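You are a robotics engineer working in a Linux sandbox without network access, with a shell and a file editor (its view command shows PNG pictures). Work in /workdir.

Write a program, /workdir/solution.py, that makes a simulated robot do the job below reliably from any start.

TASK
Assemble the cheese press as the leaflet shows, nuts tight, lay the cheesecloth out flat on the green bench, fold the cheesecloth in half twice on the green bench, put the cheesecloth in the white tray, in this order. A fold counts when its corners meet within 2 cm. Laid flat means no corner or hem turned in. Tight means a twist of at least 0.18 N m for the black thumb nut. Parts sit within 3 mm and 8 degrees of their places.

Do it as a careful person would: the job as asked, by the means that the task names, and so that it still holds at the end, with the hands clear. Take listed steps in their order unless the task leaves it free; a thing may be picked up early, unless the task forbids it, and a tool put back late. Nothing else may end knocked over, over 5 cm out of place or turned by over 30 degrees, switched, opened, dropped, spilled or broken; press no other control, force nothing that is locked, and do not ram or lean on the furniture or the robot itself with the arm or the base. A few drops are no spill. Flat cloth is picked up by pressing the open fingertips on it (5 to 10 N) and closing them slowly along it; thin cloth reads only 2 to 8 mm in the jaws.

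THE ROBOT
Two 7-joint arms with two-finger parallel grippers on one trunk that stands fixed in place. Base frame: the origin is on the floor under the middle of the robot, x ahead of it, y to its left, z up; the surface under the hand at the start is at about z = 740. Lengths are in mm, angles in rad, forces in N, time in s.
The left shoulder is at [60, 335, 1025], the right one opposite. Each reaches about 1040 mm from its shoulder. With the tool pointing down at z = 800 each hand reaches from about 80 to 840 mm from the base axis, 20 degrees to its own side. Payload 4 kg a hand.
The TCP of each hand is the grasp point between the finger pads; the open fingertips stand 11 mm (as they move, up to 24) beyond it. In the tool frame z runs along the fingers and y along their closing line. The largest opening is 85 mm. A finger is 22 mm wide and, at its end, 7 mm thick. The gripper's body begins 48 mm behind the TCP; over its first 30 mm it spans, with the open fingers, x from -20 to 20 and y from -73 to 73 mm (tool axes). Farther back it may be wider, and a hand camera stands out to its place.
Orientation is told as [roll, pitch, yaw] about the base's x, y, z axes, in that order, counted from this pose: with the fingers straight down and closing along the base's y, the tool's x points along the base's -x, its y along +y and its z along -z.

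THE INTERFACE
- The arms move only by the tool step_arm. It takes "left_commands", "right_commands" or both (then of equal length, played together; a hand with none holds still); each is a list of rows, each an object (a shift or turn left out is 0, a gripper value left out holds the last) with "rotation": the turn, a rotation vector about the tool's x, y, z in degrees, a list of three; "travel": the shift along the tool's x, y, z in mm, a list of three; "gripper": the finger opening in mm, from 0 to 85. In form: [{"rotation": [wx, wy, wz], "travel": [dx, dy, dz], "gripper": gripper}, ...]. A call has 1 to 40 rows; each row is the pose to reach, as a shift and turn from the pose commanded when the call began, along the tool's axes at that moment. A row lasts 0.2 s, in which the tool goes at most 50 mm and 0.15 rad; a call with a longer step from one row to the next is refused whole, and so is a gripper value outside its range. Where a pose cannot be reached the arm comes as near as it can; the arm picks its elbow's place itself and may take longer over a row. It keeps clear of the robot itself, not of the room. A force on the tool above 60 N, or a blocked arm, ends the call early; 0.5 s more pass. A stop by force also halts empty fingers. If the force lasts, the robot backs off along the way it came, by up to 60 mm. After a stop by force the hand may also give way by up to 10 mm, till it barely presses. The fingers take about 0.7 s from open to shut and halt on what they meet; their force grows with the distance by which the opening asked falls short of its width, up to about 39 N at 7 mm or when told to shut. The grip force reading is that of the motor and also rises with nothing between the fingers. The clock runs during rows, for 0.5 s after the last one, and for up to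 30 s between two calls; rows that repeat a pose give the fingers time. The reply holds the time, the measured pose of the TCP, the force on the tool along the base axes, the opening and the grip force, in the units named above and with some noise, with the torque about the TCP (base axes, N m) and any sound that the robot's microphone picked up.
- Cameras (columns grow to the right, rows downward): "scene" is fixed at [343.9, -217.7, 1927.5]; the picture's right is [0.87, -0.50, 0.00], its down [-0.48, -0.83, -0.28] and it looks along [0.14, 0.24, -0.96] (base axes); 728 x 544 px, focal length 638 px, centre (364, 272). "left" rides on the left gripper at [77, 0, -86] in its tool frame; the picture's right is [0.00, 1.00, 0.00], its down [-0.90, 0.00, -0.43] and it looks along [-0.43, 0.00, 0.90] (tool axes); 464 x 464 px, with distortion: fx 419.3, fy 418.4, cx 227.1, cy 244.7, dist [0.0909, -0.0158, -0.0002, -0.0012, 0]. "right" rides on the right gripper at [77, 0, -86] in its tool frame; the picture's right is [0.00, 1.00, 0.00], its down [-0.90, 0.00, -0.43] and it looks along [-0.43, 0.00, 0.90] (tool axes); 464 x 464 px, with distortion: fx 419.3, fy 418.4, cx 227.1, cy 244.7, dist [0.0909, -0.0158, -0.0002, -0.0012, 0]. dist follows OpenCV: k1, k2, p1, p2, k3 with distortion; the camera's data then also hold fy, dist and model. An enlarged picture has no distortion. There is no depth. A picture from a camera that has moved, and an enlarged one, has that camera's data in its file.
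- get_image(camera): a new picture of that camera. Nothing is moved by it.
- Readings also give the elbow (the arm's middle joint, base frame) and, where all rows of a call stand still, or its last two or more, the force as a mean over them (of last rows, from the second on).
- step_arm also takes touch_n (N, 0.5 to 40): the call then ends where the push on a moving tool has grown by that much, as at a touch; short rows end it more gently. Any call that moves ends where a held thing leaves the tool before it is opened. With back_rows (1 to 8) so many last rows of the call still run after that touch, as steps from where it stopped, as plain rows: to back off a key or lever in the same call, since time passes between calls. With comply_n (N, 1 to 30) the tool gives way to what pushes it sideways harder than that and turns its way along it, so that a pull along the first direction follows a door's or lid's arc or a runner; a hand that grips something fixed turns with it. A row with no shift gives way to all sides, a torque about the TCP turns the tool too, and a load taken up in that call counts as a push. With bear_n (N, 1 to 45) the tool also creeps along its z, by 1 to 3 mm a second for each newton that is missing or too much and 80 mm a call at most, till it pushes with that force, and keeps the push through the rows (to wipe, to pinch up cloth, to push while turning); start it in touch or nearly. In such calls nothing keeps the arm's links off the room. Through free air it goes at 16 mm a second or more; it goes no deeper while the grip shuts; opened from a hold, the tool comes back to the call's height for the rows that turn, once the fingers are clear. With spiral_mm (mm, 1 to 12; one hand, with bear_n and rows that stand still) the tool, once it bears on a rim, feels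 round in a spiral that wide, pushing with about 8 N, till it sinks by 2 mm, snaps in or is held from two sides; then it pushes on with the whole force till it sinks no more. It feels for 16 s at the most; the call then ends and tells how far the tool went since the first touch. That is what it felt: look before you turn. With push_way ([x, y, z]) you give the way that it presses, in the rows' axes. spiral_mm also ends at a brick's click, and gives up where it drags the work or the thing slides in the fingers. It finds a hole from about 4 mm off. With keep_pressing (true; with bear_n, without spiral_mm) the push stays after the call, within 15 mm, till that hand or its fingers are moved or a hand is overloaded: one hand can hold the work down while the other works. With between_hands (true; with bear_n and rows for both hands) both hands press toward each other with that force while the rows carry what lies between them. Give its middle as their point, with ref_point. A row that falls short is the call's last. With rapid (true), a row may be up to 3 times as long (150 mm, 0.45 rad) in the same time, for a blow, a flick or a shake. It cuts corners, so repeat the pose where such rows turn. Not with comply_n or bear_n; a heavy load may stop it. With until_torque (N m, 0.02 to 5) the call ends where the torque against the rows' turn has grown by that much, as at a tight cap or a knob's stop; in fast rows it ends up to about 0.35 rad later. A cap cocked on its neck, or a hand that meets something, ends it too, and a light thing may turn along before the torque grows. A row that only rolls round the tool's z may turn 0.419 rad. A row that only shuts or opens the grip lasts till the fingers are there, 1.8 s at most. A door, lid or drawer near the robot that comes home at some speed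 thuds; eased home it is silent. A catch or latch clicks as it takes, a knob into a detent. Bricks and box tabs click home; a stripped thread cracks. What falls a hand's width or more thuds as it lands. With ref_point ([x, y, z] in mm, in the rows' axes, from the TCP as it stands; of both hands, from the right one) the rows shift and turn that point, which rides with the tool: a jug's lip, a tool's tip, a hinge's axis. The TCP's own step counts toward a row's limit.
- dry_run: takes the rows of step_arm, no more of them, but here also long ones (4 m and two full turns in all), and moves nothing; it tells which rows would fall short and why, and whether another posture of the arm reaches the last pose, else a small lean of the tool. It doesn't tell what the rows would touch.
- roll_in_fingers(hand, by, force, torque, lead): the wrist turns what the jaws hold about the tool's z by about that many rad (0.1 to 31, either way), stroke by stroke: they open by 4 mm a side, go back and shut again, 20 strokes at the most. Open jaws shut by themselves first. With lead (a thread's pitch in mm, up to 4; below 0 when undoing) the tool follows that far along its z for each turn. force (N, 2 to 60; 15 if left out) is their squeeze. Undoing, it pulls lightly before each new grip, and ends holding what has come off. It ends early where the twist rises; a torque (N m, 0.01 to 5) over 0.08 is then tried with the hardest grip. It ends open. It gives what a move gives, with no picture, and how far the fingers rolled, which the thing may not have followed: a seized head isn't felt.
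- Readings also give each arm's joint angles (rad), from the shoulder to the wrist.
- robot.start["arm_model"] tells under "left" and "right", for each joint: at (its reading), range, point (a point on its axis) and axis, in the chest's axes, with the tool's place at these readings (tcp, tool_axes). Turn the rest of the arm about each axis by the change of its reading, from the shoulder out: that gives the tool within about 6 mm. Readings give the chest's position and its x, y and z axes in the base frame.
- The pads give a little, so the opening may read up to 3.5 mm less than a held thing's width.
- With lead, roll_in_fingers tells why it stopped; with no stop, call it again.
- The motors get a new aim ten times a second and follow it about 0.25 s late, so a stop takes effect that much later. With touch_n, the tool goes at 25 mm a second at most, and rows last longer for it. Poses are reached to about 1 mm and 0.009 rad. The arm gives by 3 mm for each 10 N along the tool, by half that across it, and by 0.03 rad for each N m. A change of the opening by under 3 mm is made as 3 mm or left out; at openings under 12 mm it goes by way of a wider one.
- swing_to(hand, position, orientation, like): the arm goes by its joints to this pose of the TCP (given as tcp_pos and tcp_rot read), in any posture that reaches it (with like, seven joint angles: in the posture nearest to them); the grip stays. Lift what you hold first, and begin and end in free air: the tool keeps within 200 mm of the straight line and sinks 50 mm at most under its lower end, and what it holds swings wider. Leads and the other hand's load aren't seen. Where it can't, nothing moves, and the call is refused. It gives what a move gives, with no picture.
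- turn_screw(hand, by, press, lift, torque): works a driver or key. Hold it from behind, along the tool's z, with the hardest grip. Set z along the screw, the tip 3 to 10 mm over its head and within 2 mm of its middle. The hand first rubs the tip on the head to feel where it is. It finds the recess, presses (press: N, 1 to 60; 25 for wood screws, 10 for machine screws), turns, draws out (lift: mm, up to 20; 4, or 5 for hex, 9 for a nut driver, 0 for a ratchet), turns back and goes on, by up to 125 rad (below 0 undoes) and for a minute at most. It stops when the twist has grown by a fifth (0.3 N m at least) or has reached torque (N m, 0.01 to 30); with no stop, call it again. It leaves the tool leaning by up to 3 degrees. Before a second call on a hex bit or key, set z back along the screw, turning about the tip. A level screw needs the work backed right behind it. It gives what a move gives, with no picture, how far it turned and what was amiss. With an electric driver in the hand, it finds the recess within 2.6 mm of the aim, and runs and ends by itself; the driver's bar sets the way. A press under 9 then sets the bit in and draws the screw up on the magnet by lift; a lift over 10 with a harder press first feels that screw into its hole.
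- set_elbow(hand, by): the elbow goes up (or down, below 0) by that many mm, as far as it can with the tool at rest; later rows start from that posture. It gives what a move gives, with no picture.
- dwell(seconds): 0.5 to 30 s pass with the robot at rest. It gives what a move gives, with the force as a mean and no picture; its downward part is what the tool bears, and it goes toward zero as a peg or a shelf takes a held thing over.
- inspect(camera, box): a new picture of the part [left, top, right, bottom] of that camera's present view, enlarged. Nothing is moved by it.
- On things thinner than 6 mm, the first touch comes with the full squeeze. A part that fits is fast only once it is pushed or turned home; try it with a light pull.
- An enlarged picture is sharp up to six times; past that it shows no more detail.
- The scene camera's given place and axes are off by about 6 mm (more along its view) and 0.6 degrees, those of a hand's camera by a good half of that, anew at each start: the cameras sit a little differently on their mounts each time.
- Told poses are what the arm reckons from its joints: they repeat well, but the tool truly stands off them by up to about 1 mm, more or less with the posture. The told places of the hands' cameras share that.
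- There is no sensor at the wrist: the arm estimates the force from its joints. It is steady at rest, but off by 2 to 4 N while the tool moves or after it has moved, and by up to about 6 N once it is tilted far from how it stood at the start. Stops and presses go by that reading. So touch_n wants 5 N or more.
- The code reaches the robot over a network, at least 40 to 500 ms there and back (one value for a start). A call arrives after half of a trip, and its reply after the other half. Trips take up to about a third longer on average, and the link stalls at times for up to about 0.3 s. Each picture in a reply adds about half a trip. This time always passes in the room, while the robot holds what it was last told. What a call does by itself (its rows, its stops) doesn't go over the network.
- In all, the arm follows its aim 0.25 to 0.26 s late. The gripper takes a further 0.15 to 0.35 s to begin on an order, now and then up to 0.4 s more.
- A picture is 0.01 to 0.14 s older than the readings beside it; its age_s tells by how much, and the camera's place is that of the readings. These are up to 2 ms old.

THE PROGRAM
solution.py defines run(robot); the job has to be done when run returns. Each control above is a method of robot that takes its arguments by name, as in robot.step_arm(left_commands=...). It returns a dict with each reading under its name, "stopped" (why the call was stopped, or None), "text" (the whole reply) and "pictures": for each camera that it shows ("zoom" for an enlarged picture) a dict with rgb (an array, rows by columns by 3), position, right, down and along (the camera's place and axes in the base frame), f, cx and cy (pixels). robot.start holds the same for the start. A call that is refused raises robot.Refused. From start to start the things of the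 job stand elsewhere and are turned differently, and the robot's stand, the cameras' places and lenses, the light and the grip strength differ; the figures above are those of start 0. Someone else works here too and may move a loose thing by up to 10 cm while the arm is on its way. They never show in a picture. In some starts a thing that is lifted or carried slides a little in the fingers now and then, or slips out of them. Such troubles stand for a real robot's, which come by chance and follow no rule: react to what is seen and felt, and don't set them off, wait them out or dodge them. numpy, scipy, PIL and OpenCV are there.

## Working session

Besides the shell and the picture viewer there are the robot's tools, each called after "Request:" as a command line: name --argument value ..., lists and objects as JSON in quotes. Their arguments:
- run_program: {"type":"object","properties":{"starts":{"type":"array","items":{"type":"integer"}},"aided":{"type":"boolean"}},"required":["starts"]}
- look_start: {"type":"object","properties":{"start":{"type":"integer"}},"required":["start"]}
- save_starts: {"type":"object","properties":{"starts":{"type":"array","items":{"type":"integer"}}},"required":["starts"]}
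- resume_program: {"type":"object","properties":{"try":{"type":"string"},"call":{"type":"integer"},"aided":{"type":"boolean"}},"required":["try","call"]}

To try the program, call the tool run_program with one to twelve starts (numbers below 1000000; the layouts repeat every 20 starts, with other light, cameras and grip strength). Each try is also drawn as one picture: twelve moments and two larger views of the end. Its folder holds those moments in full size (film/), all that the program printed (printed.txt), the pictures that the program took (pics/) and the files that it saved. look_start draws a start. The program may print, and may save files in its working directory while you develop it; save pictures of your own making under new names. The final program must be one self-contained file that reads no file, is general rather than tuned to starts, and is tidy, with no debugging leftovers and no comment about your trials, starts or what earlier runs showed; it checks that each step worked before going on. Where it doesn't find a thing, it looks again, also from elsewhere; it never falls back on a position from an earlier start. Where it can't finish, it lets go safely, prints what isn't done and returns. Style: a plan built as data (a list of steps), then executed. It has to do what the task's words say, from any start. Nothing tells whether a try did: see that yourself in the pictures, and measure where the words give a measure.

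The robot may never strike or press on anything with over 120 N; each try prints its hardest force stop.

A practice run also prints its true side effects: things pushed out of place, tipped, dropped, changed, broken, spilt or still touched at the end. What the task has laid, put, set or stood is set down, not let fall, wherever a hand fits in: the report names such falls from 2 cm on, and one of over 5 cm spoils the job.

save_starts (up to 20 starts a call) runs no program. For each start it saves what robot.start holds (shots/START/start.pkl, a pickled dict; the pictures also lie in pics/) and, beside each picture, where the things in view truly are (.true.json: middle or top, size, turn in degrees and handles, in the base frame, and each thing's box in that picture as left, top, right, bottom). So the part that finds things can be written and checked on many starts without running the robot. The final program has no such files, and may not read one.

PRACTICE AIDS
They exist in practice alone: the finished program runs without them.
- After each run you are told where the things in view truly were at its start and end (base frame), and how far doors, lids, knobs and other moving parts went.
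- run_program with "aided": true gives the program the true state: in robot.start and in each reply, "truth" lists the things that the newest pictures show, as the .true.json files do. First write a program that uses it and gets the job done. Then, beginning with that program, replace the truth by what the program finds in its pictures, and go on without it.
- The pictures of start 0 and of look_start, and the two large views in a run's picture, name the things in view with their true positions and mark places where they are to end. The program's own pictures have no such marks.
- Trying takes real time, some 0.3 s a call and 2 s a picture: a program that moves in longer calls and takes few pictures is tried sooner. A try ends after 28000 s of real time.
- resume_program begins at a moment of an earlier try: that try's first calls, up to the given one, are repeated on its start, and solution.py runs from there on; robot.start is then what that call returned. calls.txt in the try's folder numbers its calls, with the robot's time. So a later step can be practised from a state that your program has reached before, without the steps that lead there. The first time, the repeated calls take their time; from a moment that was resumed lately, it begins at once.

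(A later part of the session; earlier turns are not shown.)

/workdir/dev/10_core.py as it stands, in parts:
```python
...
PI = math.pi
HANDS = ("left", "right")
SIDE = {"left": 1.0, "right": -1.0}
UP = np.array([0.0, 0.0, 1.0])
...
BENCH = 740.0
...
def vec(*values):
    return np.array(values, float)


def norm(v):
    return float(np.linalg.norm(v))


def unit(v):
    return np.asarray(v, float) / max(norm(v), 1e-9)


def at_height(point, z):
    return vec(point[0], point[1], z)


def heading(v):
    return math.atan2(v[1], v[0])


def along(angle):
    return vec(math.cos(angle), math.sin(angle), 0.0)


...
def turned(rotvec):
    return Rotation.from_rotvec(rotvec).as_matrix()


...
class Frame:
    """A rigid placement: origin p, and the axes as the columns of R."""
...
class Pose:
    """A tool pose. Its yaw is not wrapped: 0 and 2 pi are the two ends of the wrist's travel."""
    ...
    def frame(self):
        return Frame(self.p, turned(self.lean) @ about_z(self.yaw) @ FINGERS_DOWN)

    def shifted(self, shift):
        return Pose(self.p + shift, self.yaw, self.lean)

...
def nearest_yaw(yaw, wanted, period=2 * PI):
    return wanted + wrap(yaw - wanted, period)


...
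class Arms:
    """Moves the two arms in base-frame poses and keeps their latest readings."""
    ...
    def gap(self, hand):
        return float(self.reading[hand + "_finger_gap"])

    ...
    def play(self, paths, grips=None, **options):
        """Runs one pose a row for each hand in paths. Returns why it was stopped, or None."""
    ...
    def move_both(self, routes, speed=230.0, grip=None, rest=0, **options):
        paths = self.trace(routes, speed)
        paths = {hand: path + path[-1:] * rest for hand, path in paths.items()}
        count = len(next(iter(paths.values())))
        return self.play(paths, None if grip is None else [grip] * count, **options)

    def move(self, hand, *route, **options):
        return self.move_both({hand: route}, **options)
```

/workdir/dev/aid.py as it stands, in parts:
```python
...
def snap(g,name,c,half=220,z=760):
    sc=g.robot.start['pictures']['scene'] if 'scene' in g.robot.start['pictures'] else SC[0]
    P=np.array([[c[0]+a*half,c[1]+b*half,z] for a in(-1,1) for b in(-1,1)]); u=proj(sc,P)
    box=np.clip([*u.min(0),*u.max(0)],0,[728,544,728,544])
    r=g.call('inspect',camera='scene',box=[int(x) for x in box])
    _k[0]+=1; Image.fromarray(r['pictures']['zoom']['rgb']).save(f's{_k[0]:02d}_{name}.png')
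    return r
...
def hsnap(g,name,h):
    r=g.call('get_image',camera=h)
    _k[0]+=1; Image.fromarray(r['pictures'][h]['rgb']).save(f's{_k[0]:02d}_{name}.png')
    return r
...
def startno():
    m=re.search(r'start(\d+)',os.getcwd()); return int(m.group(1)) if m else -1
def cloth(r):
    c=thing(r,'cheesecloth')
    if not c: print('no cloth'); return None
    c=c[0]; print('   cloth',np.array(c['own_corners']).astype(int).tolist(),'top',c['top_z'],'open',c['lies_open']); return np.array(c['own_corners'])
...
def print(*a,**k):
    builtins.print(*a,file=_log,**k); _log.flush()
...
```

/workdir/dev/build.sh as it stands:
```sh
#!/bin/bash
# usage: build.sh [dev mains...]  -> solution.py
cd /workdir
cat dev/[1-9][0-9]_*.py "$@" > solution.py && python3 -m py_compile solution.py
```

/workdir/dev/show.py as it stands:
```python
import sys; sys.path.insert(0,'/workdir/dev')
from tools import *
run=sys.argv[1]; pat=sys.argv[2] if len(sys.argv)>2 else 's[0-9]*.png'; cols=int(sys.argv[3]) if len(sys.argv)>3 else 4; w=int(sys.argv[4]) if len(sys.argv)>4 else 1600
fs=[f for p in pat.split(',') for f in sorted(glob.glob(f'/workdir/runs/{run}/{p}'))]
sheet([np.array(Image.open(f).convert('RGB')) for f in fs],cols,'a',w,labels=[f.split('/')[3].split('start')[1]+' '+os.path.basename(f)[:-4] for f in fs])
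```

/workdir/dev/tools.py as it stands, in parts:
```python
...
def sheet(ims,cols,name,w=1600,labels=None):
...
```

View /workdir/v/a.png

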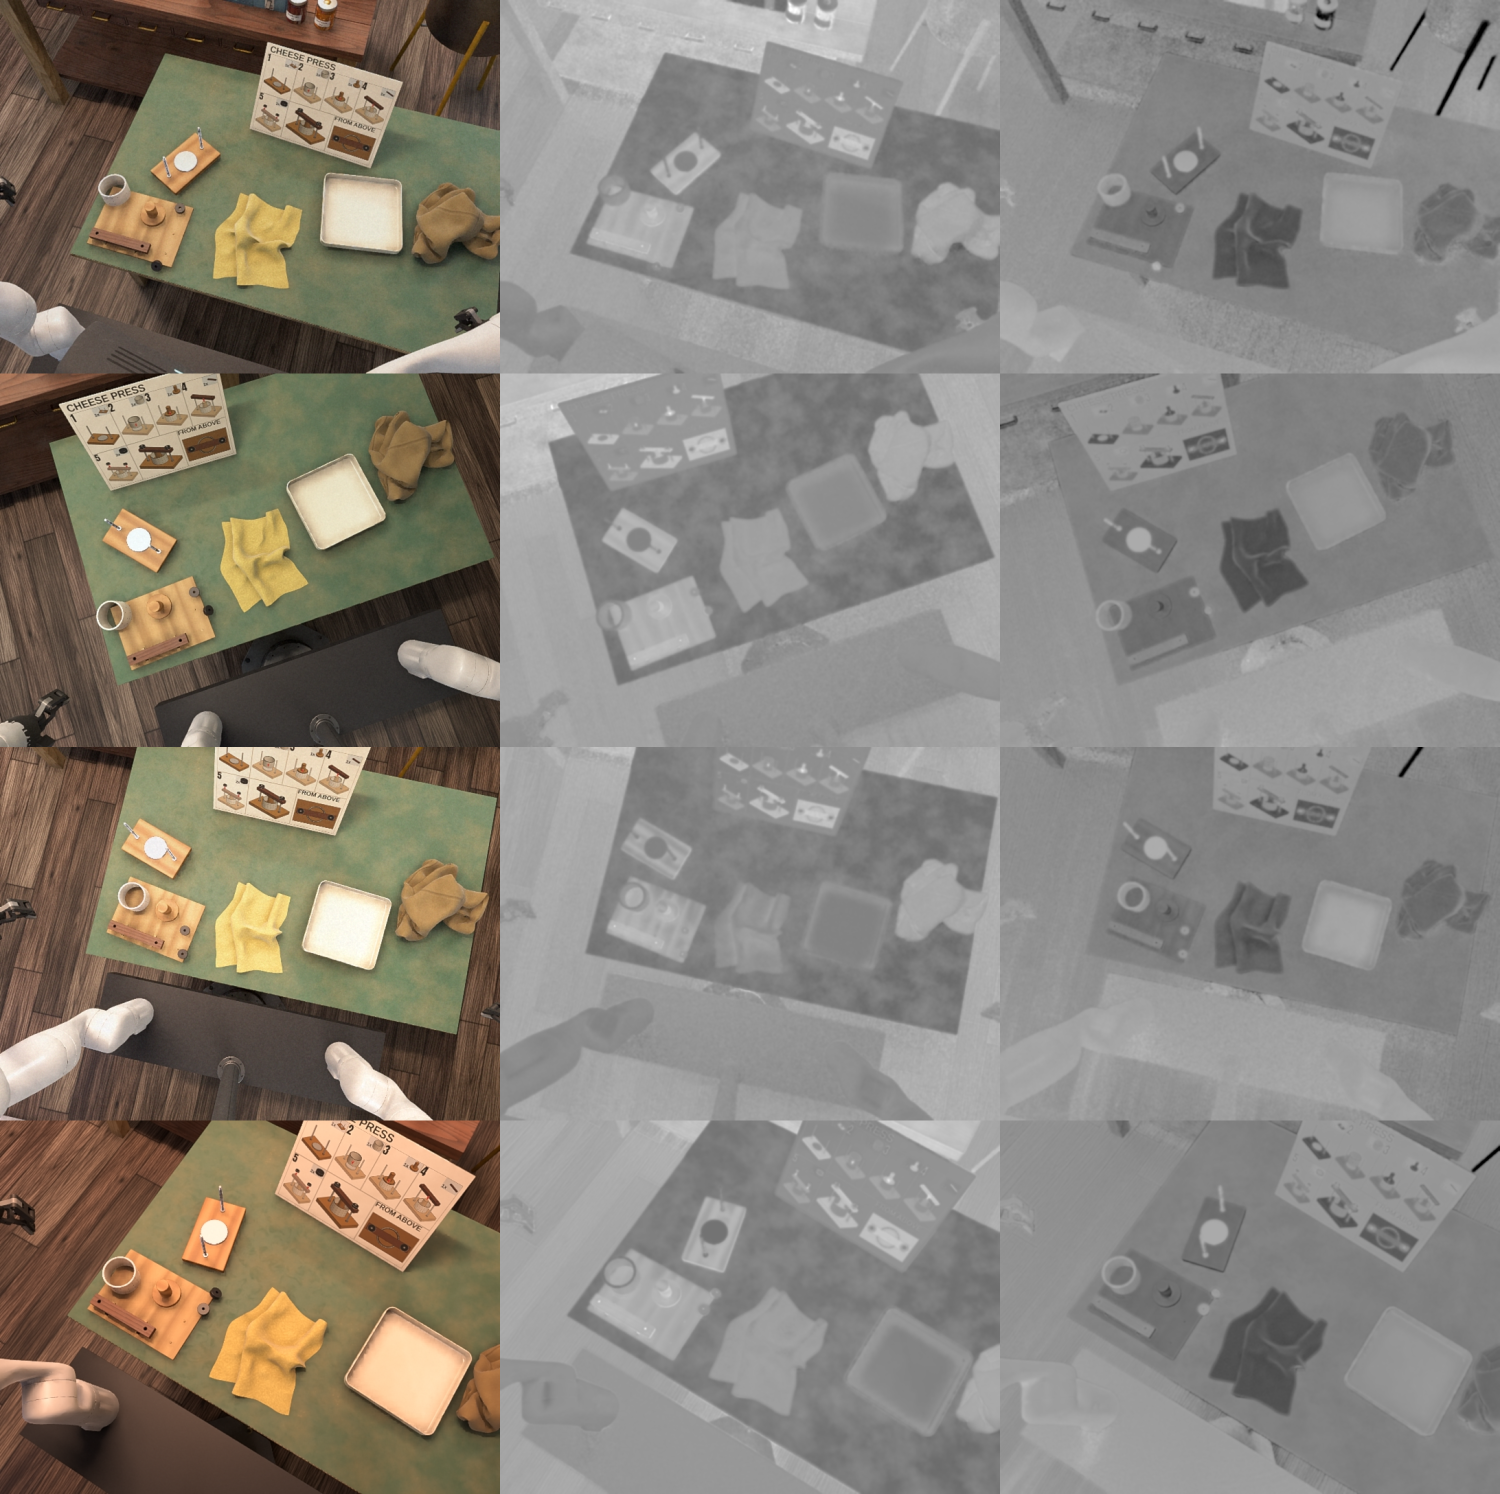

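```bash
cd /workdir; cat > dev/20_vision.py <<'EOF'


# ---------------------------------------------------------------- pictures

class View:
    """A picture with its camera. The camera's axes are right, down and along."""

    def __init__(self, picture, mount=np.zeros(6)):
        self.rgb = np.asarray(picture["rgb"])[..., :3]
        axes = np.column_stack([picture["right"], picture["down"], picture["along"]])
        self.told = Frame(vec(*picture["position"]), Rotation.from_matrix(axes).as_matrix())
        self.focal = vec(picture["f"], picture.get("fy", picture["f"]))
        self.centre = vec(picture["cx"], picture["cy"])
        self.dist = np.resize(np.asarray(picture.get("dist", np.zeros(5)), float), 5)
        self.size = vec(self.rgb.shape[1], self.rgb.shape[0])
        self.camera = self.told
        self.remount(mount)

    def remount(self, mount):
        """Sets how far the camera sits off its told place: a shift and a turn, in its own axes."""
        self.camera = self.told @ Frame(mount[:3], turned(mount[3:]))

    def distorted(self, xy):
        k1, k2, p1, p2, k3 = self.dist
        x, y = xy[..., 0], xy[..., 1]
        r2 = np.minimum(x * x + y * y, 2.0)
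        gain = 1 + r2 * (k1 + r2 * (k2 + r2 * k3))
        return np.stack([x * gain + 2 * p1 * x * y + p2 * (r2 + 2 * x * x),
                         y * gain + p1 * (r2 + 2 * y * y) + 2 * p2 * x * y], -1)

    def pixels(self, points):
        local = self.camera.local(points)
        return self.distorted(local[..., :2] / np.maximum(local[..., 2:], 1.0)) * self.focal + self.centre

    def rays(self, pixels):
        seen = (np.asarray(pixels, float) - self.centre) / self.focal
        xy = seen.copy()
        for _ in range(5):
            xy += seen - self.distorted(xy)
        return np.concatenate([xy, np.ones_like(xy[..., :1])], -1) @ self.camera.R.T

    def on_level(self, pixels, z):
        rays = self.rays(pixels)
        return self.camera.p + rays * (z - self.camera.p[2]) / rays[..., 2:]

    def shows(self, pixels, margin=2):
        return np.all((pixels >= margin) & (pixels <= self.size - 1 - margin), axis=-1)

    def tints(self, blur=1.0):
        """Redness, blueness and brightness as logarithms, so that a colour cast is a plain offset."""
        red, green, blue = cv2.split(np.log(cv2.GaussianBlur(self.rgb.astype(np.float32), (0, 0), blur) + 4))
        return cv2.merge([red - green, blue - green, green])


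def sample(image, pixels):
    """The image's values at these pixels, which may be an array of any shape."""
    flat = np.asarray(pixels, np.float32).reshape(-1, 2)
    padded = np.resize(flat, (-(-len(flat) // 256), 256, 2))
    values = cv2.remap(image, padded, None, cv2.INTER_LINEAR, borderMode=cv2.BORDER_REPLICATE)
    return values.reshape(-1, *image.shape[2:])[:len(flat)].reshape(*np.shape(pixels)[:-1], *image.shape[2:])


def cleaned(mask, size=3):
    disc = cv2.getStructuringElement(cv2.MORPH_ELLIPSE, (size, size))
    return cv2.morphologyEx(cv2.morphologyEx(mask.astype(np.uint8), cv2.MORPH_OPEN, disc), cv2.MORPH_CLOSE, disc)


def contours_of(mask):
    found = cv2.findContours(mask.astype(np.uint8), cv2.RETR_EXTERNAL, cv2.CHAIN_APPROX_NONE)[0]
    return [c[:, 0].astype(float) for c in sorted(found, key=cv2.contourArea, reverse=True)]
EOF
cat > dev/main_c7.py <<'EOF'
def tip(gap): return float(np.interp(gap,[0,20,40,60,85],[24.3,23.8,22.2,18.8,11]))
def low(P,gap):
    th=norm(P.lean); return tip(gap)*math.cos(th)+11*math.sin(th)
def pinch(g,spots,opening,need=1.2,thick=0,force=7,floor=BENCH):
  for attempt in range(2):
    P0=next(iter(spots.values()))[0]; z=floor+low(P0,opening)+thick
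    way={'push_way':(P0.frame.R.T@-UP).tolist()} if norm(P0.lean)>.05 else {}
    g.move_both({h:[p.at(805),p.at(z+8),p.at(z+4),p.at(z+1)] for h,(p,d) in spots.items()},grip=opening)
    g.play({h:[p.at(z+1)]*4 for h,(p,d) in spots.items()},bear_n=force,**way)
    gaps=list(np.linspace(opening,14,5)[1:])+[0,0,0,0]
    g.play({h:[g.aim[h].shifted(d*(opening-w)/2) for w in gaps] for h,(p,d) in spots.items()},gaps,bear_n=force,**way); print('shut',[g.gap(h) for h in spots])
    spots={h:(p.shifted(d*5),d) for h,(p,d) in spots.items() if g.gap(h)<need}
    if not spots: return
    for h in spots: g.move(h,g.aim[h].at(790),grip=opening); hsnap(g,'missed',h)
def park(g,hands=HANDS):
    g.move_both({h:[g.aim[h].at(900),Pose(vec(330,450*SIDE[h],1000),g.aim[h].yaw)] for h in hands})
def letgo(g,D,wide=55,extra=0,**k):
    gaps=list(np.linspace(14,wide,5))+[wide]
    g.play({h:[g.aim[h].shifted(d*(w/2+extra*(w-14)/(wide-14))) for w in gaps] for h,d in D.items()},gaps,**k)
def outline(r):
    V=View(r['pictures']['zoom']); F=V.tints(1.2); u=F[...,0]
    bench=np.median(F[(u<np.percentile(u,40))],0); G=F-bench
    m=cleaned((G[...,1]<-.15)&(-G[...,1]>.62*G[...,0]),5)
    return V.on_level(contours_of(m)[0],743)
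def extremes(O,d,e): return np.array([O[np.argmax(O@(a*d+b*e))] for a,b in((1,-1),(1,1),(-1,1),(-1,-1))])
def run(robot):
    g=Arms(robot); n=startno(); v=(n//20-1)%7
    opening,out,hem=38,-2,4
    how,apex,rel,short,pitch=[('tri',130,15,5,0),('tri',130,30,12,0),('tri',130,45,20,0),('tri',80,25,0,0),('drape',140,11,0,0),('drape',110,20,0,0),('tri',120,20,5,.45)][v]
    print('variant',how,apex,rel,short,pitch)
    K=cloth(robot.start); mid=vec(440,35,760)
    def spot(h,corner,d,s,want=PI,hem=hem,lean=np.zeros(3),out=out):
        yaw=nearest_yaw(heading(d),want,PI); return Pose(corner+d*hem+s*(out+opening/2),yaw,lean),s
    nl,nr=K[2],K[3]
    e=unit(at_height(nl-nr,0)); f=vec(e[1],-e[0],0)
    S={'left':spot('left',nl,turned(UP*.2)@f,turned(UP*.2)@-e),'right':spot('right',nr,f,e)}
    g.move_both({h:[S[h][0].at(1000)] for h in HANDS})
    pinch(g,S,opening)
    W=310-2*(out+opening)
    def line(x,z,w=W,lean=0): return {h:Pose(vec(x,35+SIDE[h]*w/2,z),PI,vec(0,-lean,0)) for h in HANDS}
    def route(*L): return {h:[l[h] for l in L] for h in HANDS}
    g.move_both({h:[g.aim[h].at(800)] for h in HANDS},speed=100)
    g.move_both(route(line(330,900,W-10),line(480,1085),line(640,1085,W,.2)),speed=200,rest=1)
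    g.move_both(route(line(640,1060,W,.2),line(380,810),line(330,777),line(280,775)),speed=150,rest=1)
    letgo(g,{h:vec(0,SIDE[h],0) for h in HANDS})
    park(g); r=snap(g,'flat',mid,220); K=cloth(r); X,Y=vec(1,0,0),vec(0,1,0)
    off=(K-extremes(outline(r),X,Y)); print('off',off[:,:2].tolist().__repr__()[:0],off[:,:2].ravel()); off=off.mean(0)
    def fold(d,goal,which):
        A=dict(g.aim); z0=BENCH+low(A['left'],0); ax=np.cross(d,UP)
        def at(P,h,p=0): return {k:Pose(at_height(P[k],z0+h),A[k].yaw,A[k].lean-ax*p) for k in HANDS}
        def sh(P,s): return {k:P[k]+d*s for k in HANDS}
        P0={k:A[k].p for k in HANDS}
        if how=='tri':
            G=goal
            g.move_both(route(at(sh(P0,10),20),at(sh(P0,140),apex,pitch/2),at(sh(G,-140),apex,pitch/2),at(sh(G,-short),rel,pitch)),speed=120,rest=1)
        else:
            g.move_both(route(at(sh(P0,10),25),at(sh(P0,150),180),at(sh(P0,200),335),at(sh(P0,20),335)),speed=180,rest=3)
            g.move_both(route(at(sh(P0,30),305),at(sh(P0,210),130),at(sh(P0,290),100)),speed=130,rest=1)
            K=cloth(snap(g,'apex',mid,220)); G=which(K)
            g.move_both(route(at(sh(G,140),apex),at(sh(G,short),rel)),speed=120,rest=1)
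        hsnap(g,'over','right')
    fr,fl,nl,nr=K
    e=unit(at_height(fl-fr,0)); d=vec(e[1],-e[0],0)
    S={'left':spot('left',nl,d,-e),'right':spot('right',nr,d,e)}
    g.move_both({h:[S[h][0].at(900)] for h in HANDS})
    pinch(g,S,opening)
    def ends(K,s): 
        c=(K[0]+K[1])/2+d*s; e2=unit(at_height(K[1]-K[0],0)); return {h:c+e2*SIDE[h]*W/2 for h in HANDS}
    fold(d,ends(K,-hem),lambda K:ends(K,hem))
    letgo(g,{h:e*SIDE[h] for h in HANDS})
    park(g); r=snap(g,'fold1',mid+d*(75 if how=='tri' else -45),190); K=cloth(r); print('miss',(K[3]-K[0])[:2],(K[2]-K[1])[:2])
    O=outline(r)+off; Q=extremes(O,d,e); print('widths',(Q[0]-Q[3])@d,(Q[1]-Q[2])@d)
    TH=.38
    def scissor(h,corner,d,s,hem,out=-3):
        return spot(h,corner,d,s,PI+SIDE[h]*PI/2,hem,TH*np.cross(UP,e*SIDE[h]),out)
    S={'left':scissor('left',Q[2],-e,d,8),'right':scissor('right',Q[1],-e,-d,10)}
    g.move_both({h:[S[h][0].at(930).shifted(e*60*SIDE[h]),S[h][0].at(860)] for h in HANDS})
    pinch(g,S,opening,thick=2); hsnap(g,'p2','left'); hsnap(g,'p2','right')
    M=(g.aim['left'].p+g.aim['right'].p)/2; rel_={h:g.aim[h].p-M for h in HANDS}
    pitch=pitch/2
    fold(-e,{h:(Q[0]+Q[3])/2+e*8+rel_[h] for h in HANDS},lambda K:{h:(K[0]+K[3])/2-e*8+d*77+rel_[h] for h in HANDS})
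    letgo(g,{h:-d*SIDE[h] for h in HANDS})
    park(g); K=cloth(snap(g,'fold2',mid+d*75-e*75 if how=='tri' else mid-d*45+e*50,150)); print('spread',max(norm((a-b)[:2]) for a in K for b in K))
EOF
dev/build.sh dev/aid.py dev/main_c7.py
```

```text
(no output)
```

Request:
run_program --starts '[35,55,75,95,115,135,155]' --aided true

```text
start 35: the program ran to its end; ended at 73 s after 30 calls; force stops 0; side effects: none; picture: runs/012_start35/film.png
truly, at the start (base frame, mm): cheese press base middle [602.0, 333.0, 810.0], turned 13.0 degrees; cheese hoop middle [368.0, 473.0, 775.0], turned 126.0 degrees; wooden follower middle [390.0, 350.0, 784.0], turned -90.0 degrees; press bar middle [280.0, 410.0, 766.0], turned -90.0 degrees; black thumb nut middle [455.0, 239.0, 753.0], turned 79.0 degrees; black thumb nut middle [401.0, 242.0, 757.0], turned 103.0 degrees; cheesecloth middle [404.0, 48.0, 749.0], its own corners [[528.0, -50.0, 741.0], [552.0, 120.0, 741.0], [261.0, 140.0, 741.0], [279.0, -79.0, 741.0]], 58% lying open; green bench top [613.0, -70.0, 740.0], turned -90.0 degrees; cloth tray top [527.0, -281.0, 744.0], turned -94.0 degrees; white tray middle [527.0, -281.0, 755.0], turned -94.0 degrees; press parts board middle [350.0, 375.0, 748.0], turned -90.0 degrees; cheese press leaflet middle [881.0, 36.0, 873.0], turned -95.0 degrees
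truly, at the end (base frame, mm): cheese press base middle [602.0, 333.0, 810.0], turned 13.0 degrees; cheese hoop middle [368.0, 473.0, 775.0], turned 126.0 degrees; wooden follower middle [390.0, 350.0, 784.0], turned -90.0 degrees; press bar middle [280.0, 410.0, 766.0], turned -90.0 degrees; black thumb nut middle [455.0, 239.0, 753.0], turned 79.0 degrees; black thumb nut middle [401.0, 242.0, 757.0], turned 103.0 degrees; cheesecloth middle [513.0, -93.0, 749.0], its own corners [[591.0, -122.0, 741.0], [546.0, -134.0, 743.0], [561.0, -159.0, 788.0], [552.0, -100.0, 742.0]], 22% lying open; green bench top [613.0, -70.0, 740.0], turned -90.0 degrees; cloth tray top [527.0, -284.0, 744.0], turned -94.0 degrees; press parts board middle [350.0, 375.0, 748.0], turned -90.0 degrees; white tray middle [527.0, -284.0, 755.0], turned -94.0 degrees; brown shorts middle [611.0, -532.0, 772.0], its own corners (two of the hem, then the upper outer ends) [[568.0, -493.0, 741.0], [588.0, -600.0, 741.0], [616.0, -611.0, 763.0], [525.0, -500.0, 741.0]], the middle of its top edge [624.0, -612.0, 791.0], 21% lying open

start 55: the program ran to its end; ended at 79 s after 30 calls; force stops 0; side effects: none; picture: runs/012_start55/film.png
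truly, at the start (base frame, mm): cheese press base middle [602.0, 333.0, 810.0], turned 13.0 degrees; cheese hoop middle [368.0, 473.0, 775.0], turned 126.0 degrees; wooden follower middle [390.0, 350.0, 784.0], turned -90.0 degrees; press bar middle [280.0, 410.0, 766.0], turned -90.0 degrees; black thumb nut middle [455.0, 240.0, 753.0], turned 79.0 degrees; black thumb nut middle [401.0, 242.0, 757.0], turned 103.0 degrees; cheesecloth middle [404.0, 48.0, 749.0], its own corners [[528.0, -50.0, 741.0], [552.0, 120.0, 741.0], [261.0, 140.0, 741.0], [279.0, -79.0, 741.0]], 58% lying open; green bench top [613.0, -70.0, 740.0], turned -90.0 degrees; cloth tray top [527.0, -281.0, 744.0], turned -94.0 degrees; white tray middle [527.0, -281.0, 755.0], turned -94.0 degrees; press parts board middle [350.0, 375.0, 748.0], turned -90.0 degrees
truly, at the end (base frame, mm): cheese press base middle [602.0, 333.0, 810.0], turned 13.0 degrees; cheese hoop middle [368.0, 473.0, 775.0], turned 126.0 degrees; wooden follower middle [390.0, 350.0, 784.0], turned -90.0 degrees; press bar middle [280.0, 410.0, 766.0], turned -90.0 degrees; black thumb nut middle [455.0, 240.0, 753.0], turned 79.0 degrees; black thumb nut middle [401.0, 242.0, 757.0], turned 103.0 degrees; cheesecloth middle [521.0, -88.0, 750.0], its own corners [[568.0, -145.0, 741.0], [560.0, -110.0, 762.0], [541.0, -98.0, 769.0], [562.0, -124.0, 743.0]], 20% lying open; green bench top [613.0, -70.0, 740.0], turned -90.0 degrees; cloth tray top [527.0, -281.0, 744.0], turned -94.0 degrees; press parts board middle [350.0, 375.0, 748.0], turned -90.0 degrees; white tray middle [527.0, -281.0, 755.0], turned -94.0 degrees; brown shorts middle [611.0, -532.0, 772.0], its own corners (two of the hem, then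 the upper outer ends) [[568.0, -493.0, 741.0], [588.0, -599.0, 741.0], [616.0, -611.0, 763.0], [525.0, -500.0, 741.0]], the middle of its top edge [625.0, -612.0, 791.0], 21% lying open

start 75: the program ran to its end; ended at 66 s after 30 calls; force stops 0; side effects: none; picture: runs/012_start75/film.png
truly, at the start (base frame, mm): cheese press base middle [602.0, 333.0, 810.0], turned 13.0 degrees; cheese hoop middle [368.0, 473.0, 775.0], turned 126.0 degrees; wooden follower middle [390.0, 350.0, 784.0], turned -90.0 degrees; press bar middle [280.0, 410.0, 766.0], turned -90.0 degrees; black thumb nut middle [455.0, 239.0, 753.0], turned 79.0 degrees; black thumb nut middle [401.0, 242.0, 757.0], turned 103.0 degrees; cheesecloth middle [404.0, 48.0, 749.0], its own corners [[528.0, -50.0, 741.0], [552.0, 120.0, 741.0], [261.0, 140.0, 741.0], [279.0, -79.0, 741.0]], 58% lying open; green bench top [613.0, -70.0, 740.0], turned -90.0 degrees; cloth tray top [527.0, -281.0, 744.0], turned -94.0 degrees; press parts board middle [350.0, 375.0, 748.0], turned -90.0 degrees; white tray middle [527.0, -281.0, 755.0], turned -94.0 degrees
truly, at the end (base frame, mm): cheese press base middle [602.0, 333.0, 810.0], turned 13.0 degrees; cheese hoop middle [368.0, 473.0, 775.0], turned 126.0 degrees; wooden follower middle [390.0, 350.0, 784.0], turned -90.0 degrees; press bar middle [280.0, 410.0, 766.0], turned -90.0 degrees; black thumb nut middle [455.0, 239.0, 753.0], turned 79.0 degrees; black thumb nut middle [401.0, 242.0, 757.0], turned 103.0 degrees; cheesecloth middle [535.0, -69.0, 747.0], its own corners [[571.0, -134.0, 741.0], [522.0, -28.0, 752.0], [622.0, -88.0, 760.0], [628.0, -127.0, 747.0]], 25% lying open; green bench top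 [613.0, -70.0, 740.0], turned -90.0 degrees; cloth tray top [527.0, -281.0, 744.0], turned -94.0 degrees; press parts board middle [350.0, 375.0, 748.0], turned -90.0 degrees; white tray middle [527.0, -281.0, 755.0], turned -94.0 degrees; brown shorts middle [611.0, -532.0, 772.0], its own corners (two of the hem, then the upper outer ends) [[568.0, -493.0, 741.0], [588.0, -600.0, 741.0], [616.0, -611.0, 763.0], [525.0, -500.0, 741.0]], the middle of its top edge [624.0, -612.0, 791.0], 21% lying open

start 95: the program ran to its end; ended at 81 s after 30 calls; force stops 0; side effects: none; picture: runs/012_start95/film.png
truly, at the start (base frame, mm): cheese press base middle [602.0, 333.0, 810.0], turned 13.0 degrees; cheese hoop middle [368.0, 473.0, 775.0], turned 126.0 degrees; wooden follower middle [390.0, 350.0, 784.0], turned -90.0 degrees; press bar middle [280.0, 410.0, 766.0], turned -90.0 degrees; black thumb nut middle [455.0, 240.0, 753.0], turned 79.0 degrees; black thumb nut middle [401.0, 242.0, 757.0], turned 103.0 degrees; cheesecloth middle [404.0, 48.0, 749.0], its own corners [[528.0, -50.0, 741.0], [552.0, 120.0, 741.0], [261.0, 140.0, 741.0], [279.0, -79.0, 741.0]], 58% lying open; green bench top [613.0, -70.0, 740.0], turned -90.0 degrees; cloth tray top [527.0, -281.0, 744.0], turned -94.0 degrees; press parts board middle [350.0, 375.0, 748.0], turned -90.0 degrees; white tray middle [527.0, -281.0, 755.0], turned -94.0 degrees
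truly, at the end (base frame, mm): cheese press base middle [602.0, 333.0, 810.0], turned 13.0 degrees; cheese hoop middle [368.0, 473.0, 775.0], turned 126.0 degrees; wooden follower middle [390.0, 350.0, 784.0], turned -90.0 degrees; press bar middle [280.0, 410.0, 766.0], turned -90.0 degrees; black thumb nut middle [455.0, 240.0, 753.0], turned 79.0 degrees; black thumb nut middle [401.0, 242.0, 757.0], turned 103.0 degrees; cheesecloth middle [541.0, -97.0, 750.0], its own corners [[579.0, -160.0, 741.0], [585.0, -88.0, 773.0], [566.0, -108.0, 763.0], [563.0, -130.0, 742.0]], 18% lying open; green bench top [613.0, -70.0, 740.0], turned -90.0 degrees; cloth tray top [527.0, -281.0, 744.0], turned -94.0 degrees; press parts board middle [350.0, 375.0, 748.0], turned -90.0 degrees; white tray middle [527.0, -281.0, 755.0], turned -94.0 degrees; brown shorts middle [611.0, -532.0, 772.0], its own corners (two of the hem, then the upper outer ends) [[568.0, -493.0, 741.0], [588.0, -599.0, 741.0], [616.0, -611.0, 763.0], [525.0, -500.0, 741.0]], the middle of its top edge [625.0, -612.0, 791.0], 21% lying open

start 115: the program ran to its end; ended at 81 s after 36 calls; force stops 0; side effects: none; picture: runs/012_start115/film.png
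truly, at the start (base frame, mm): cheese press base middle [602.0, 333.0, 810.0], turned 13.0 degrees; cheese hoop middle [368.0, 473.0, 775.0], turned 126.0 degrees; wooden follower middle [390.0, 350.0, 784.0], turned -90.0 degrees; press bar middle [280.0, 410.0, 766.0], turned -90.0 degrees; black thumb nut middle [455.0, 240.0, 753.0], turned 79.0 degrees; black thumb nut middle [401.0, 242.0, 757.0], turned 103.0 degrees; cheesecloth middle [404.0, 48.0, 749.0], its own corners [[528.0, -50.0, 741.0], [552.0, 120.0, 741.0], [261.0, 140.0, 741.0], [279.0, -79.0, 741.0]], 58% lying open; green bench top [613.0, -70.0, 740.0], turned -90.0 degrees; cloth tray top [527.0, -281.0, 744.0], turned -94.0 degrees; press parts board middle [350.0, 375.0, 748.0], turned -90.0 degrees; white tray middle [527.0, -281.0, 755.0], turned -94.0 degrees
truly, at the end (base frame, mm): cheese press base middle [602.0, 333.0, 810.0], turned 13.0 degrees; cheese hoop middle [368.0, 473.0, 775.0], turned 126.0 degrees; wooden follower middle [390.0, 350.0, 784.0], turned -90.0 degrees; press bar middle [280.0, 410.0, 766.0], turned -90.0 degrees; black thumb nut middle [455.0, 240.0, 753.0], turned 79.0 degrees; black thumb nut middle [401.0, 242.0, 757.0], turned 103.0 degrees; cheesecloth middle [486.0, -8.0, 750.0], its own corners [[510.0, 145.0, 741.0], [489.0, -55.0, 744.0], [430.0, 60.0, 741.0], [356.0, -44.0, 767.0]], 35% lying open; green bench top [613.0, -70.0, 740.0], turned -90.0 degrees; cloth tray top [527.0, -281.0, 744.0], turned -94.0 degrees; press parts board middle [350.0, 375.0, 748.0], turned -90.0 degrees; white tray middle [527.0, -281.0, 755.0], turned -94.0 degrees; brown shorts middle [611.0, -532.0, 772.0], its own corners (two of the hem, then the upper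 outer ends) [[568.0, -493.0, 741.0], [588.0, -599.0, 741.0], [616.0, -611.0, 763.0], [525.0, -500.0, 741.0]], the middle of its top edge [625.0, -612.0, 791.0], 21% lying open

start 135: the program ran to its end; ended at 86 s after 36 calls; force stops 0; side effects: none; picture: runs/012_start135/film.png
truly, at the start (base frame, mm): cheese press base middle [602.0, 333.0, 810.0], turned 13.0 degrees; cheese hoop middle [368.0, 473.0, 775.0], turned 126.0 degrees; wooden follower middle [390.0, 350.0, 784.0], turned -90.0 degrees; press bar middle [280.0, 410.0, 766.0], turned -90.0 degrees; black thumb nut middle [455.0, 239.0, 753.0], turned 79.0 degrees; black thumb nut middle [401.0, 242.0, 757.0], turned 103.0 degrees; cheesecloth middle [404.0, 48.0, 749.0], its own corners [[528.0, -50.0, 741.0], [552.0, 120.0, 741.0], [261.0, 140.0, 741.0], [279.0, -79.0, 741.0]], 58% lying open; green bench top [613.0, -70.0, 740.0], turned -90.0 degrees; cloth tray top [527.0, -281.0, 744.0], turned -94.0 degrees; press parts board middle [350.0, 375.0, 748.0], turned -90.0 degrees; white tray middle [527.0, -281.0, 755.0], turned -94.0 degrees
truly, at the end (base frame, mm): cheese press base middle [602.0, 333.0, 810.0], turned 13.0 degrees; cheese hoop middle [368.0, 473.0, 775.0], turned 126.0 degrees; wooden follower middle [390.0, 350.0, 784.0], turned -90.0 degrees; press bar middle [280.0, 410.0, 766.0], turned -90.0 degrees; black thumb nut middle [455.0, 239.0, 753.0], turned 79.0 degrees; black thumb nut middle [401.0, 242.0, 757.0], turned 103.0 degrees; cheesecloth middle [416.0, -19.0, 746.0], its own corners [[340.0, 70.0, 741.0], [359.0, 50.0, 748.0], [362.0, 45.0, 753.0], [367.0, 43.0, 747.0]], 27% lying open; green bench top [613.0, -70.0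, 740.0], turned -90.0 degrees; cloth tray top [527.0, -281.0, 744.0], turned -94.0 degrees; press parts board middle [350.0, 375.0, 748.0], turned -90.0 degrees; white tray middle [527.0, -281.0, 755.0], turned -94.0 degrees; brown shorts middle [611.0, -532.0, 772.0], its own corners (two of the hem, then the upper outer ends) [[568.0, -493.0, 741.0], [588.0, -600.0, 741.0], [616.0, -611.0, 763.0], [525.0, -500.0, 741.0]], the middle of its top edge [624.0, -612.0, 791.0], 21% lying open

start 155: the program ran to its end; ended at 67 s after 30 calls; force stops 0; side effects: none; picture: runs/012_start155/film.png
truly, at the start (base frame, mm): cheese press base middle [602.0, 333.0, 810.0], turned 13.0 degrees; cheese hoop middle [368.0, 473.0, 775.0], turned 126.0 degrees; wooden follower middle [390.0, 350.0, 784.0], turned -90.0 degrees; press bar middle [280.0, 410.0, 766.0], turned -90.0 degrees; black thumb nut middle [455.0, 239.0, 753.0], turned 79.0 degrees; black thumb nut middle [401.0, 242.0, 757.0], turned 103.0 degrees; cheesecloth middle [404.0, 48.0, 749.0], its own corners [[528.0, -50.0, 741.0], [552.0, 120.0, 741.0], [261.0, 140.0, 741.0], [279.0, -79.0, 741.0]], 58% lying open; green bench top [613.0, -70.0, 740.0], turned -90.0 degrees; cloth tray top [527.0, -281.0, 744.0], turned -94.0 degrees; press parts board middle [350.0, 375.0, 748.0], turned -90.0 degrees; white tray middle [527.0, -281.0, 755.0], turned -94.0 degrees
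truly, at the end (base frame, mm): cheese press base middle [602.0, 333.0, 810.0], turned 13.0 degrees; cheese hoop middle [368.0, 473.0, 775.0], turned 126.0 degrees; wooden follower middle [390.0, 350.0, 784.0], turned -90.0 degrees; press bar middle [280.0, 410.0, 766.0], turned -90.0 degrees; black thumb nut middle [455.0, 239.0, 753.0], turned 79.0 degrees; black thumb nut middle [401.0, 242.0, 757.0], turned 103.0 degrees; cheesecloth middle [521.0, -83.0, 748.0], its own corners [[593.0, -128.0, 741.0], [538.0, -62.0, 746.0], [580.0, -124.0, 779.0], [562.0, -115.0, 743.0]], 22% lying open; green bench top [613.0, -70.0, 740.0], turned -90.0 degrees; cloth tray top [527.0, -283.0, 744.0], turned -94.0 degrees; press parts board middle [350.0, 375.0, 748.0], turned -90.0 degrees; white tray middle [527.0, -283.0, 755.0], turned -94.0 degrees; brown shorts middle [611.0, -532.0, 772.0], its own corners (two of the hem, then the upper outer ends) [[568.0, -493.0, 741.0], [588.0, -600.0, 741.0], [616.0, -611.0, 763.0], [525.0, -500.0, 741.0]], the middle of its top edge [624.0, -612.0, 791.0], 21% lying open
```

```bash
cd /workdir; for n in 35 55 75 95 115 135 155; do grep -E "variant|miss|spread|widths|shut|#" runs/012_start$n/log.txt | cut -c1-150 | tr '\n' ';'; echo; done; grep cloth runs/012_start1[13]5/log.txt | cut -c14-; sed -i 's/fs=\[f for p in pat.split(\x27,\x27) for f in sorted(glob.glob(f\x27\/workdir\/runs\/{run}\/{p}\x27))\]/fs=[f for p in pat.split(",") for f in sorted(glob.glob(f"\/workdir\/runs\/{run}\/{p}"),key=lambda f:(int(f.split("\/")[3].split("start")[1]),f))]/' dev/show.py; python3 dev/show.py '012_start*' 's*fold1.png,s*fold2.png' 4 1800
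```

```text
variant tri 130 15 5 0;shut [2.0, 4.1];shut [5.5, 6.7];miss [-31.  24.] [ -5. -18.];widths 120.19885079704774 122.58129082963009;shut [4.1, 4.3];spread 59.682493245507096;
variant tri 130 30 12 0;shut [2.0, 2.0];shut [2.0, 2.4];miss [-16.  15.] [-20. -18.];widths 116.46301269972754 125.14947631253582;shut [4.0, 4.4];spread 54.20332093147061;
variant tri 130 45 20 0;shut [2.0, 2.0];shut [2.0, 2.0];miss [54. 26.] [ 54. -18.];widths 172.61541739817474 179.97308841826128;shut [2.4, 2.0];spread 145.04137340772803;
variant tri 80 25 0 0;shut [1.9, 1.9];shut [1.9, 1.9];miss [-26.  21.] [ -7. -14.];widths 131.6149109061256 133.2562863341106;shut [2.7, 2.4];spread 72.24956747275377;
variant drape 140 11 0 0;shut [1.9, 1.9];shut [1.9, 3.1];miss [10. 15.] [-28. -16.];widths 150.89194420614797 162.54832422845524;shut [5.3, 4.3];spread 243.79704674175198;
variant drape 110 20 0 0;shut [2.7, 2.4];shut [2.7, 3.6];miss [11. 17.] [  0. -15.];widths 146.94049315301808 150.88107912597295;shut [4.8, 2.4];spread 38.18376618407357;
variant tri 120 20 5 0.45;shut [3.1, 4.0];shut [4.8, 2.3];miss [-35.  33.] [-20.  -7.];widths 134.46890072906487 125.23918842986146;shut [3.1, 2.3];spread 85.9127464349732;
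t115/log.txt:   cloth [[528, -50, 741], [552, 120, 741], [261, 140, 741], [279, -79, 741]] top 786.0 open 0.58
t115/log.txt:   cloth [[581, -133, 741], [589, 178, 741], [277, 182, 741], [275, -105, 742]] top 755.0 open 0.96
t115/log.txt:   cloth [[361, -141, 741], [357, 169, 742], [567, 140, 838], [567, -76, 836]] top 851.0 open 0.72
t115/log.txt:   cloth [[347, -144, 741], [375, 166, 742], [347, 150, 741], [357, -129, 742]] top 758.0 open 0.51
t115/log.txt:   cloth [[507, 119, 741], [441, -64, 766], [377, -136, 838], [341, -3, 767]] top 854.0 open 0.38
t115/log.txt:   cloth [[510, 145, 741], [489, -55, 744], [430, 60, 741], [356, -44, 767]] top 777.0 open 0.35
t135/log.txt:   cloth [[528, -50, 741], [552, 120, 741], [261, 140, 741], [279, -79, 741]] top 786.0 open 0.58
t135/log.txt:   cloth [[580, -133, 741], [589, 177, 741], [278, 178, 742], [275, -105, 741]] top 756.0 open 0.96
t135/log.txt:   cloth [[363, -128, 741], [373, 184, 742], [566, 134, 837], [570, -77, 827]] top 852.0 open 0.68
t135/log.txt:   cloth [[354, -123, 741], [372, 184, 742], [372, 169, 742], [365, -106, 742]] top 757.0 open 0.5
t135/log.txt:   cloth [[337, 68, 741], [398, -105, 835], [397, -113, 837], [366, 42, 748]] top 859.0 open 0.35
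t135/log.txt:   cloth [[340, 70, 741], [359, 50, 748], [362, 45, 753], [367, 43, 747]] top 770.0 open 0.27
```

View /workdir/v/a.png

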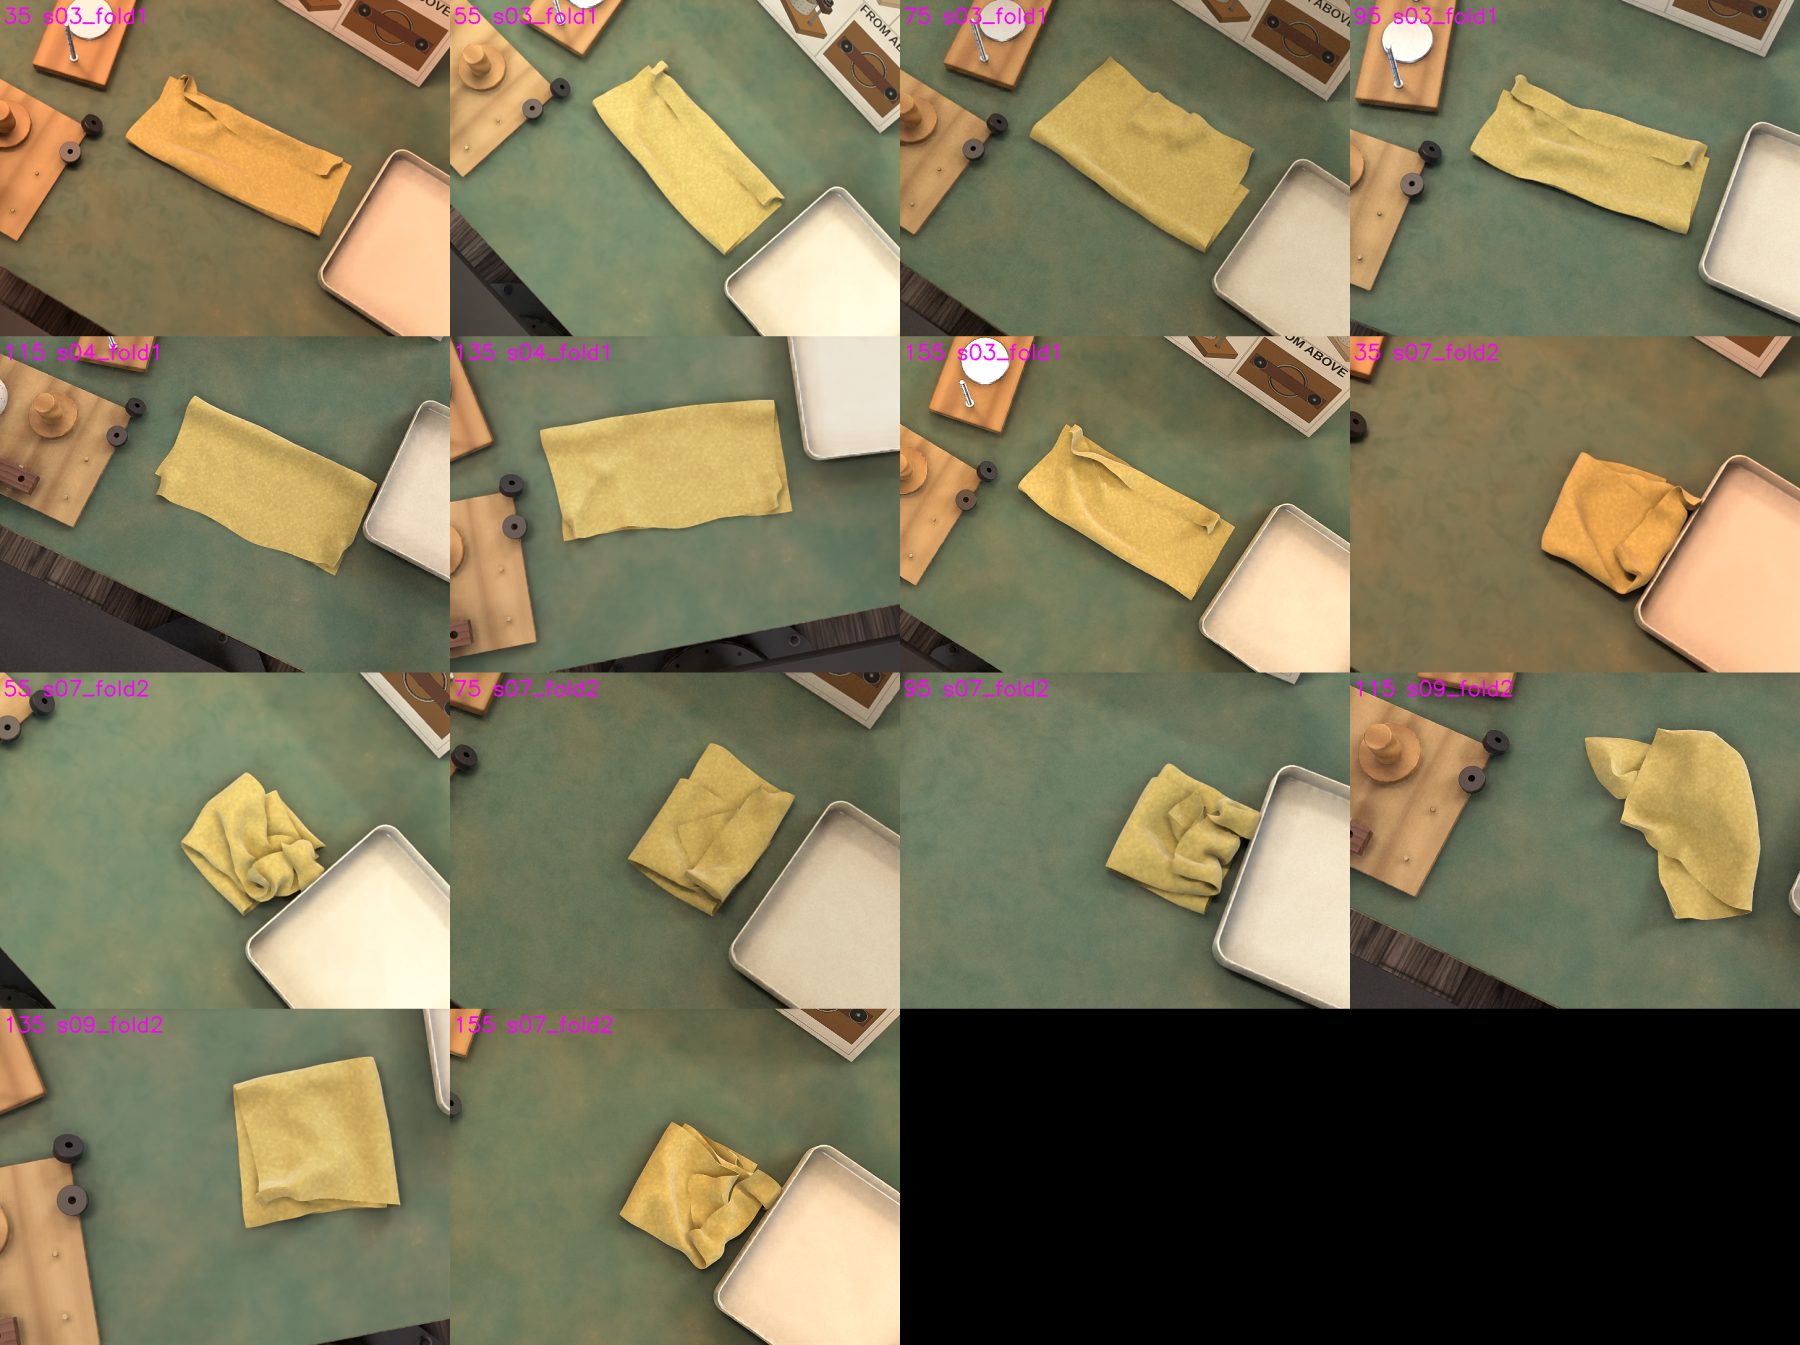

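```bash
cd /workdir; python3 - <<'EOF'
import sys; sys.path.insert(0,'/workdir/dev')
from tools import *
fs=['135/s01_flat','135/s04_fold1','135/s09_fold2','135/s03_over','135/s05_p2','135/s06_p2','135/s08_over','115/s05_p2','115/s06_p2']
sheet([np.array(Image.open(f'/workdir/runs/012_start{f}.png').convert('RGB')) for f in fs],3,'a',1900,labels=fs)
EOF
```

```text
(no output)
```

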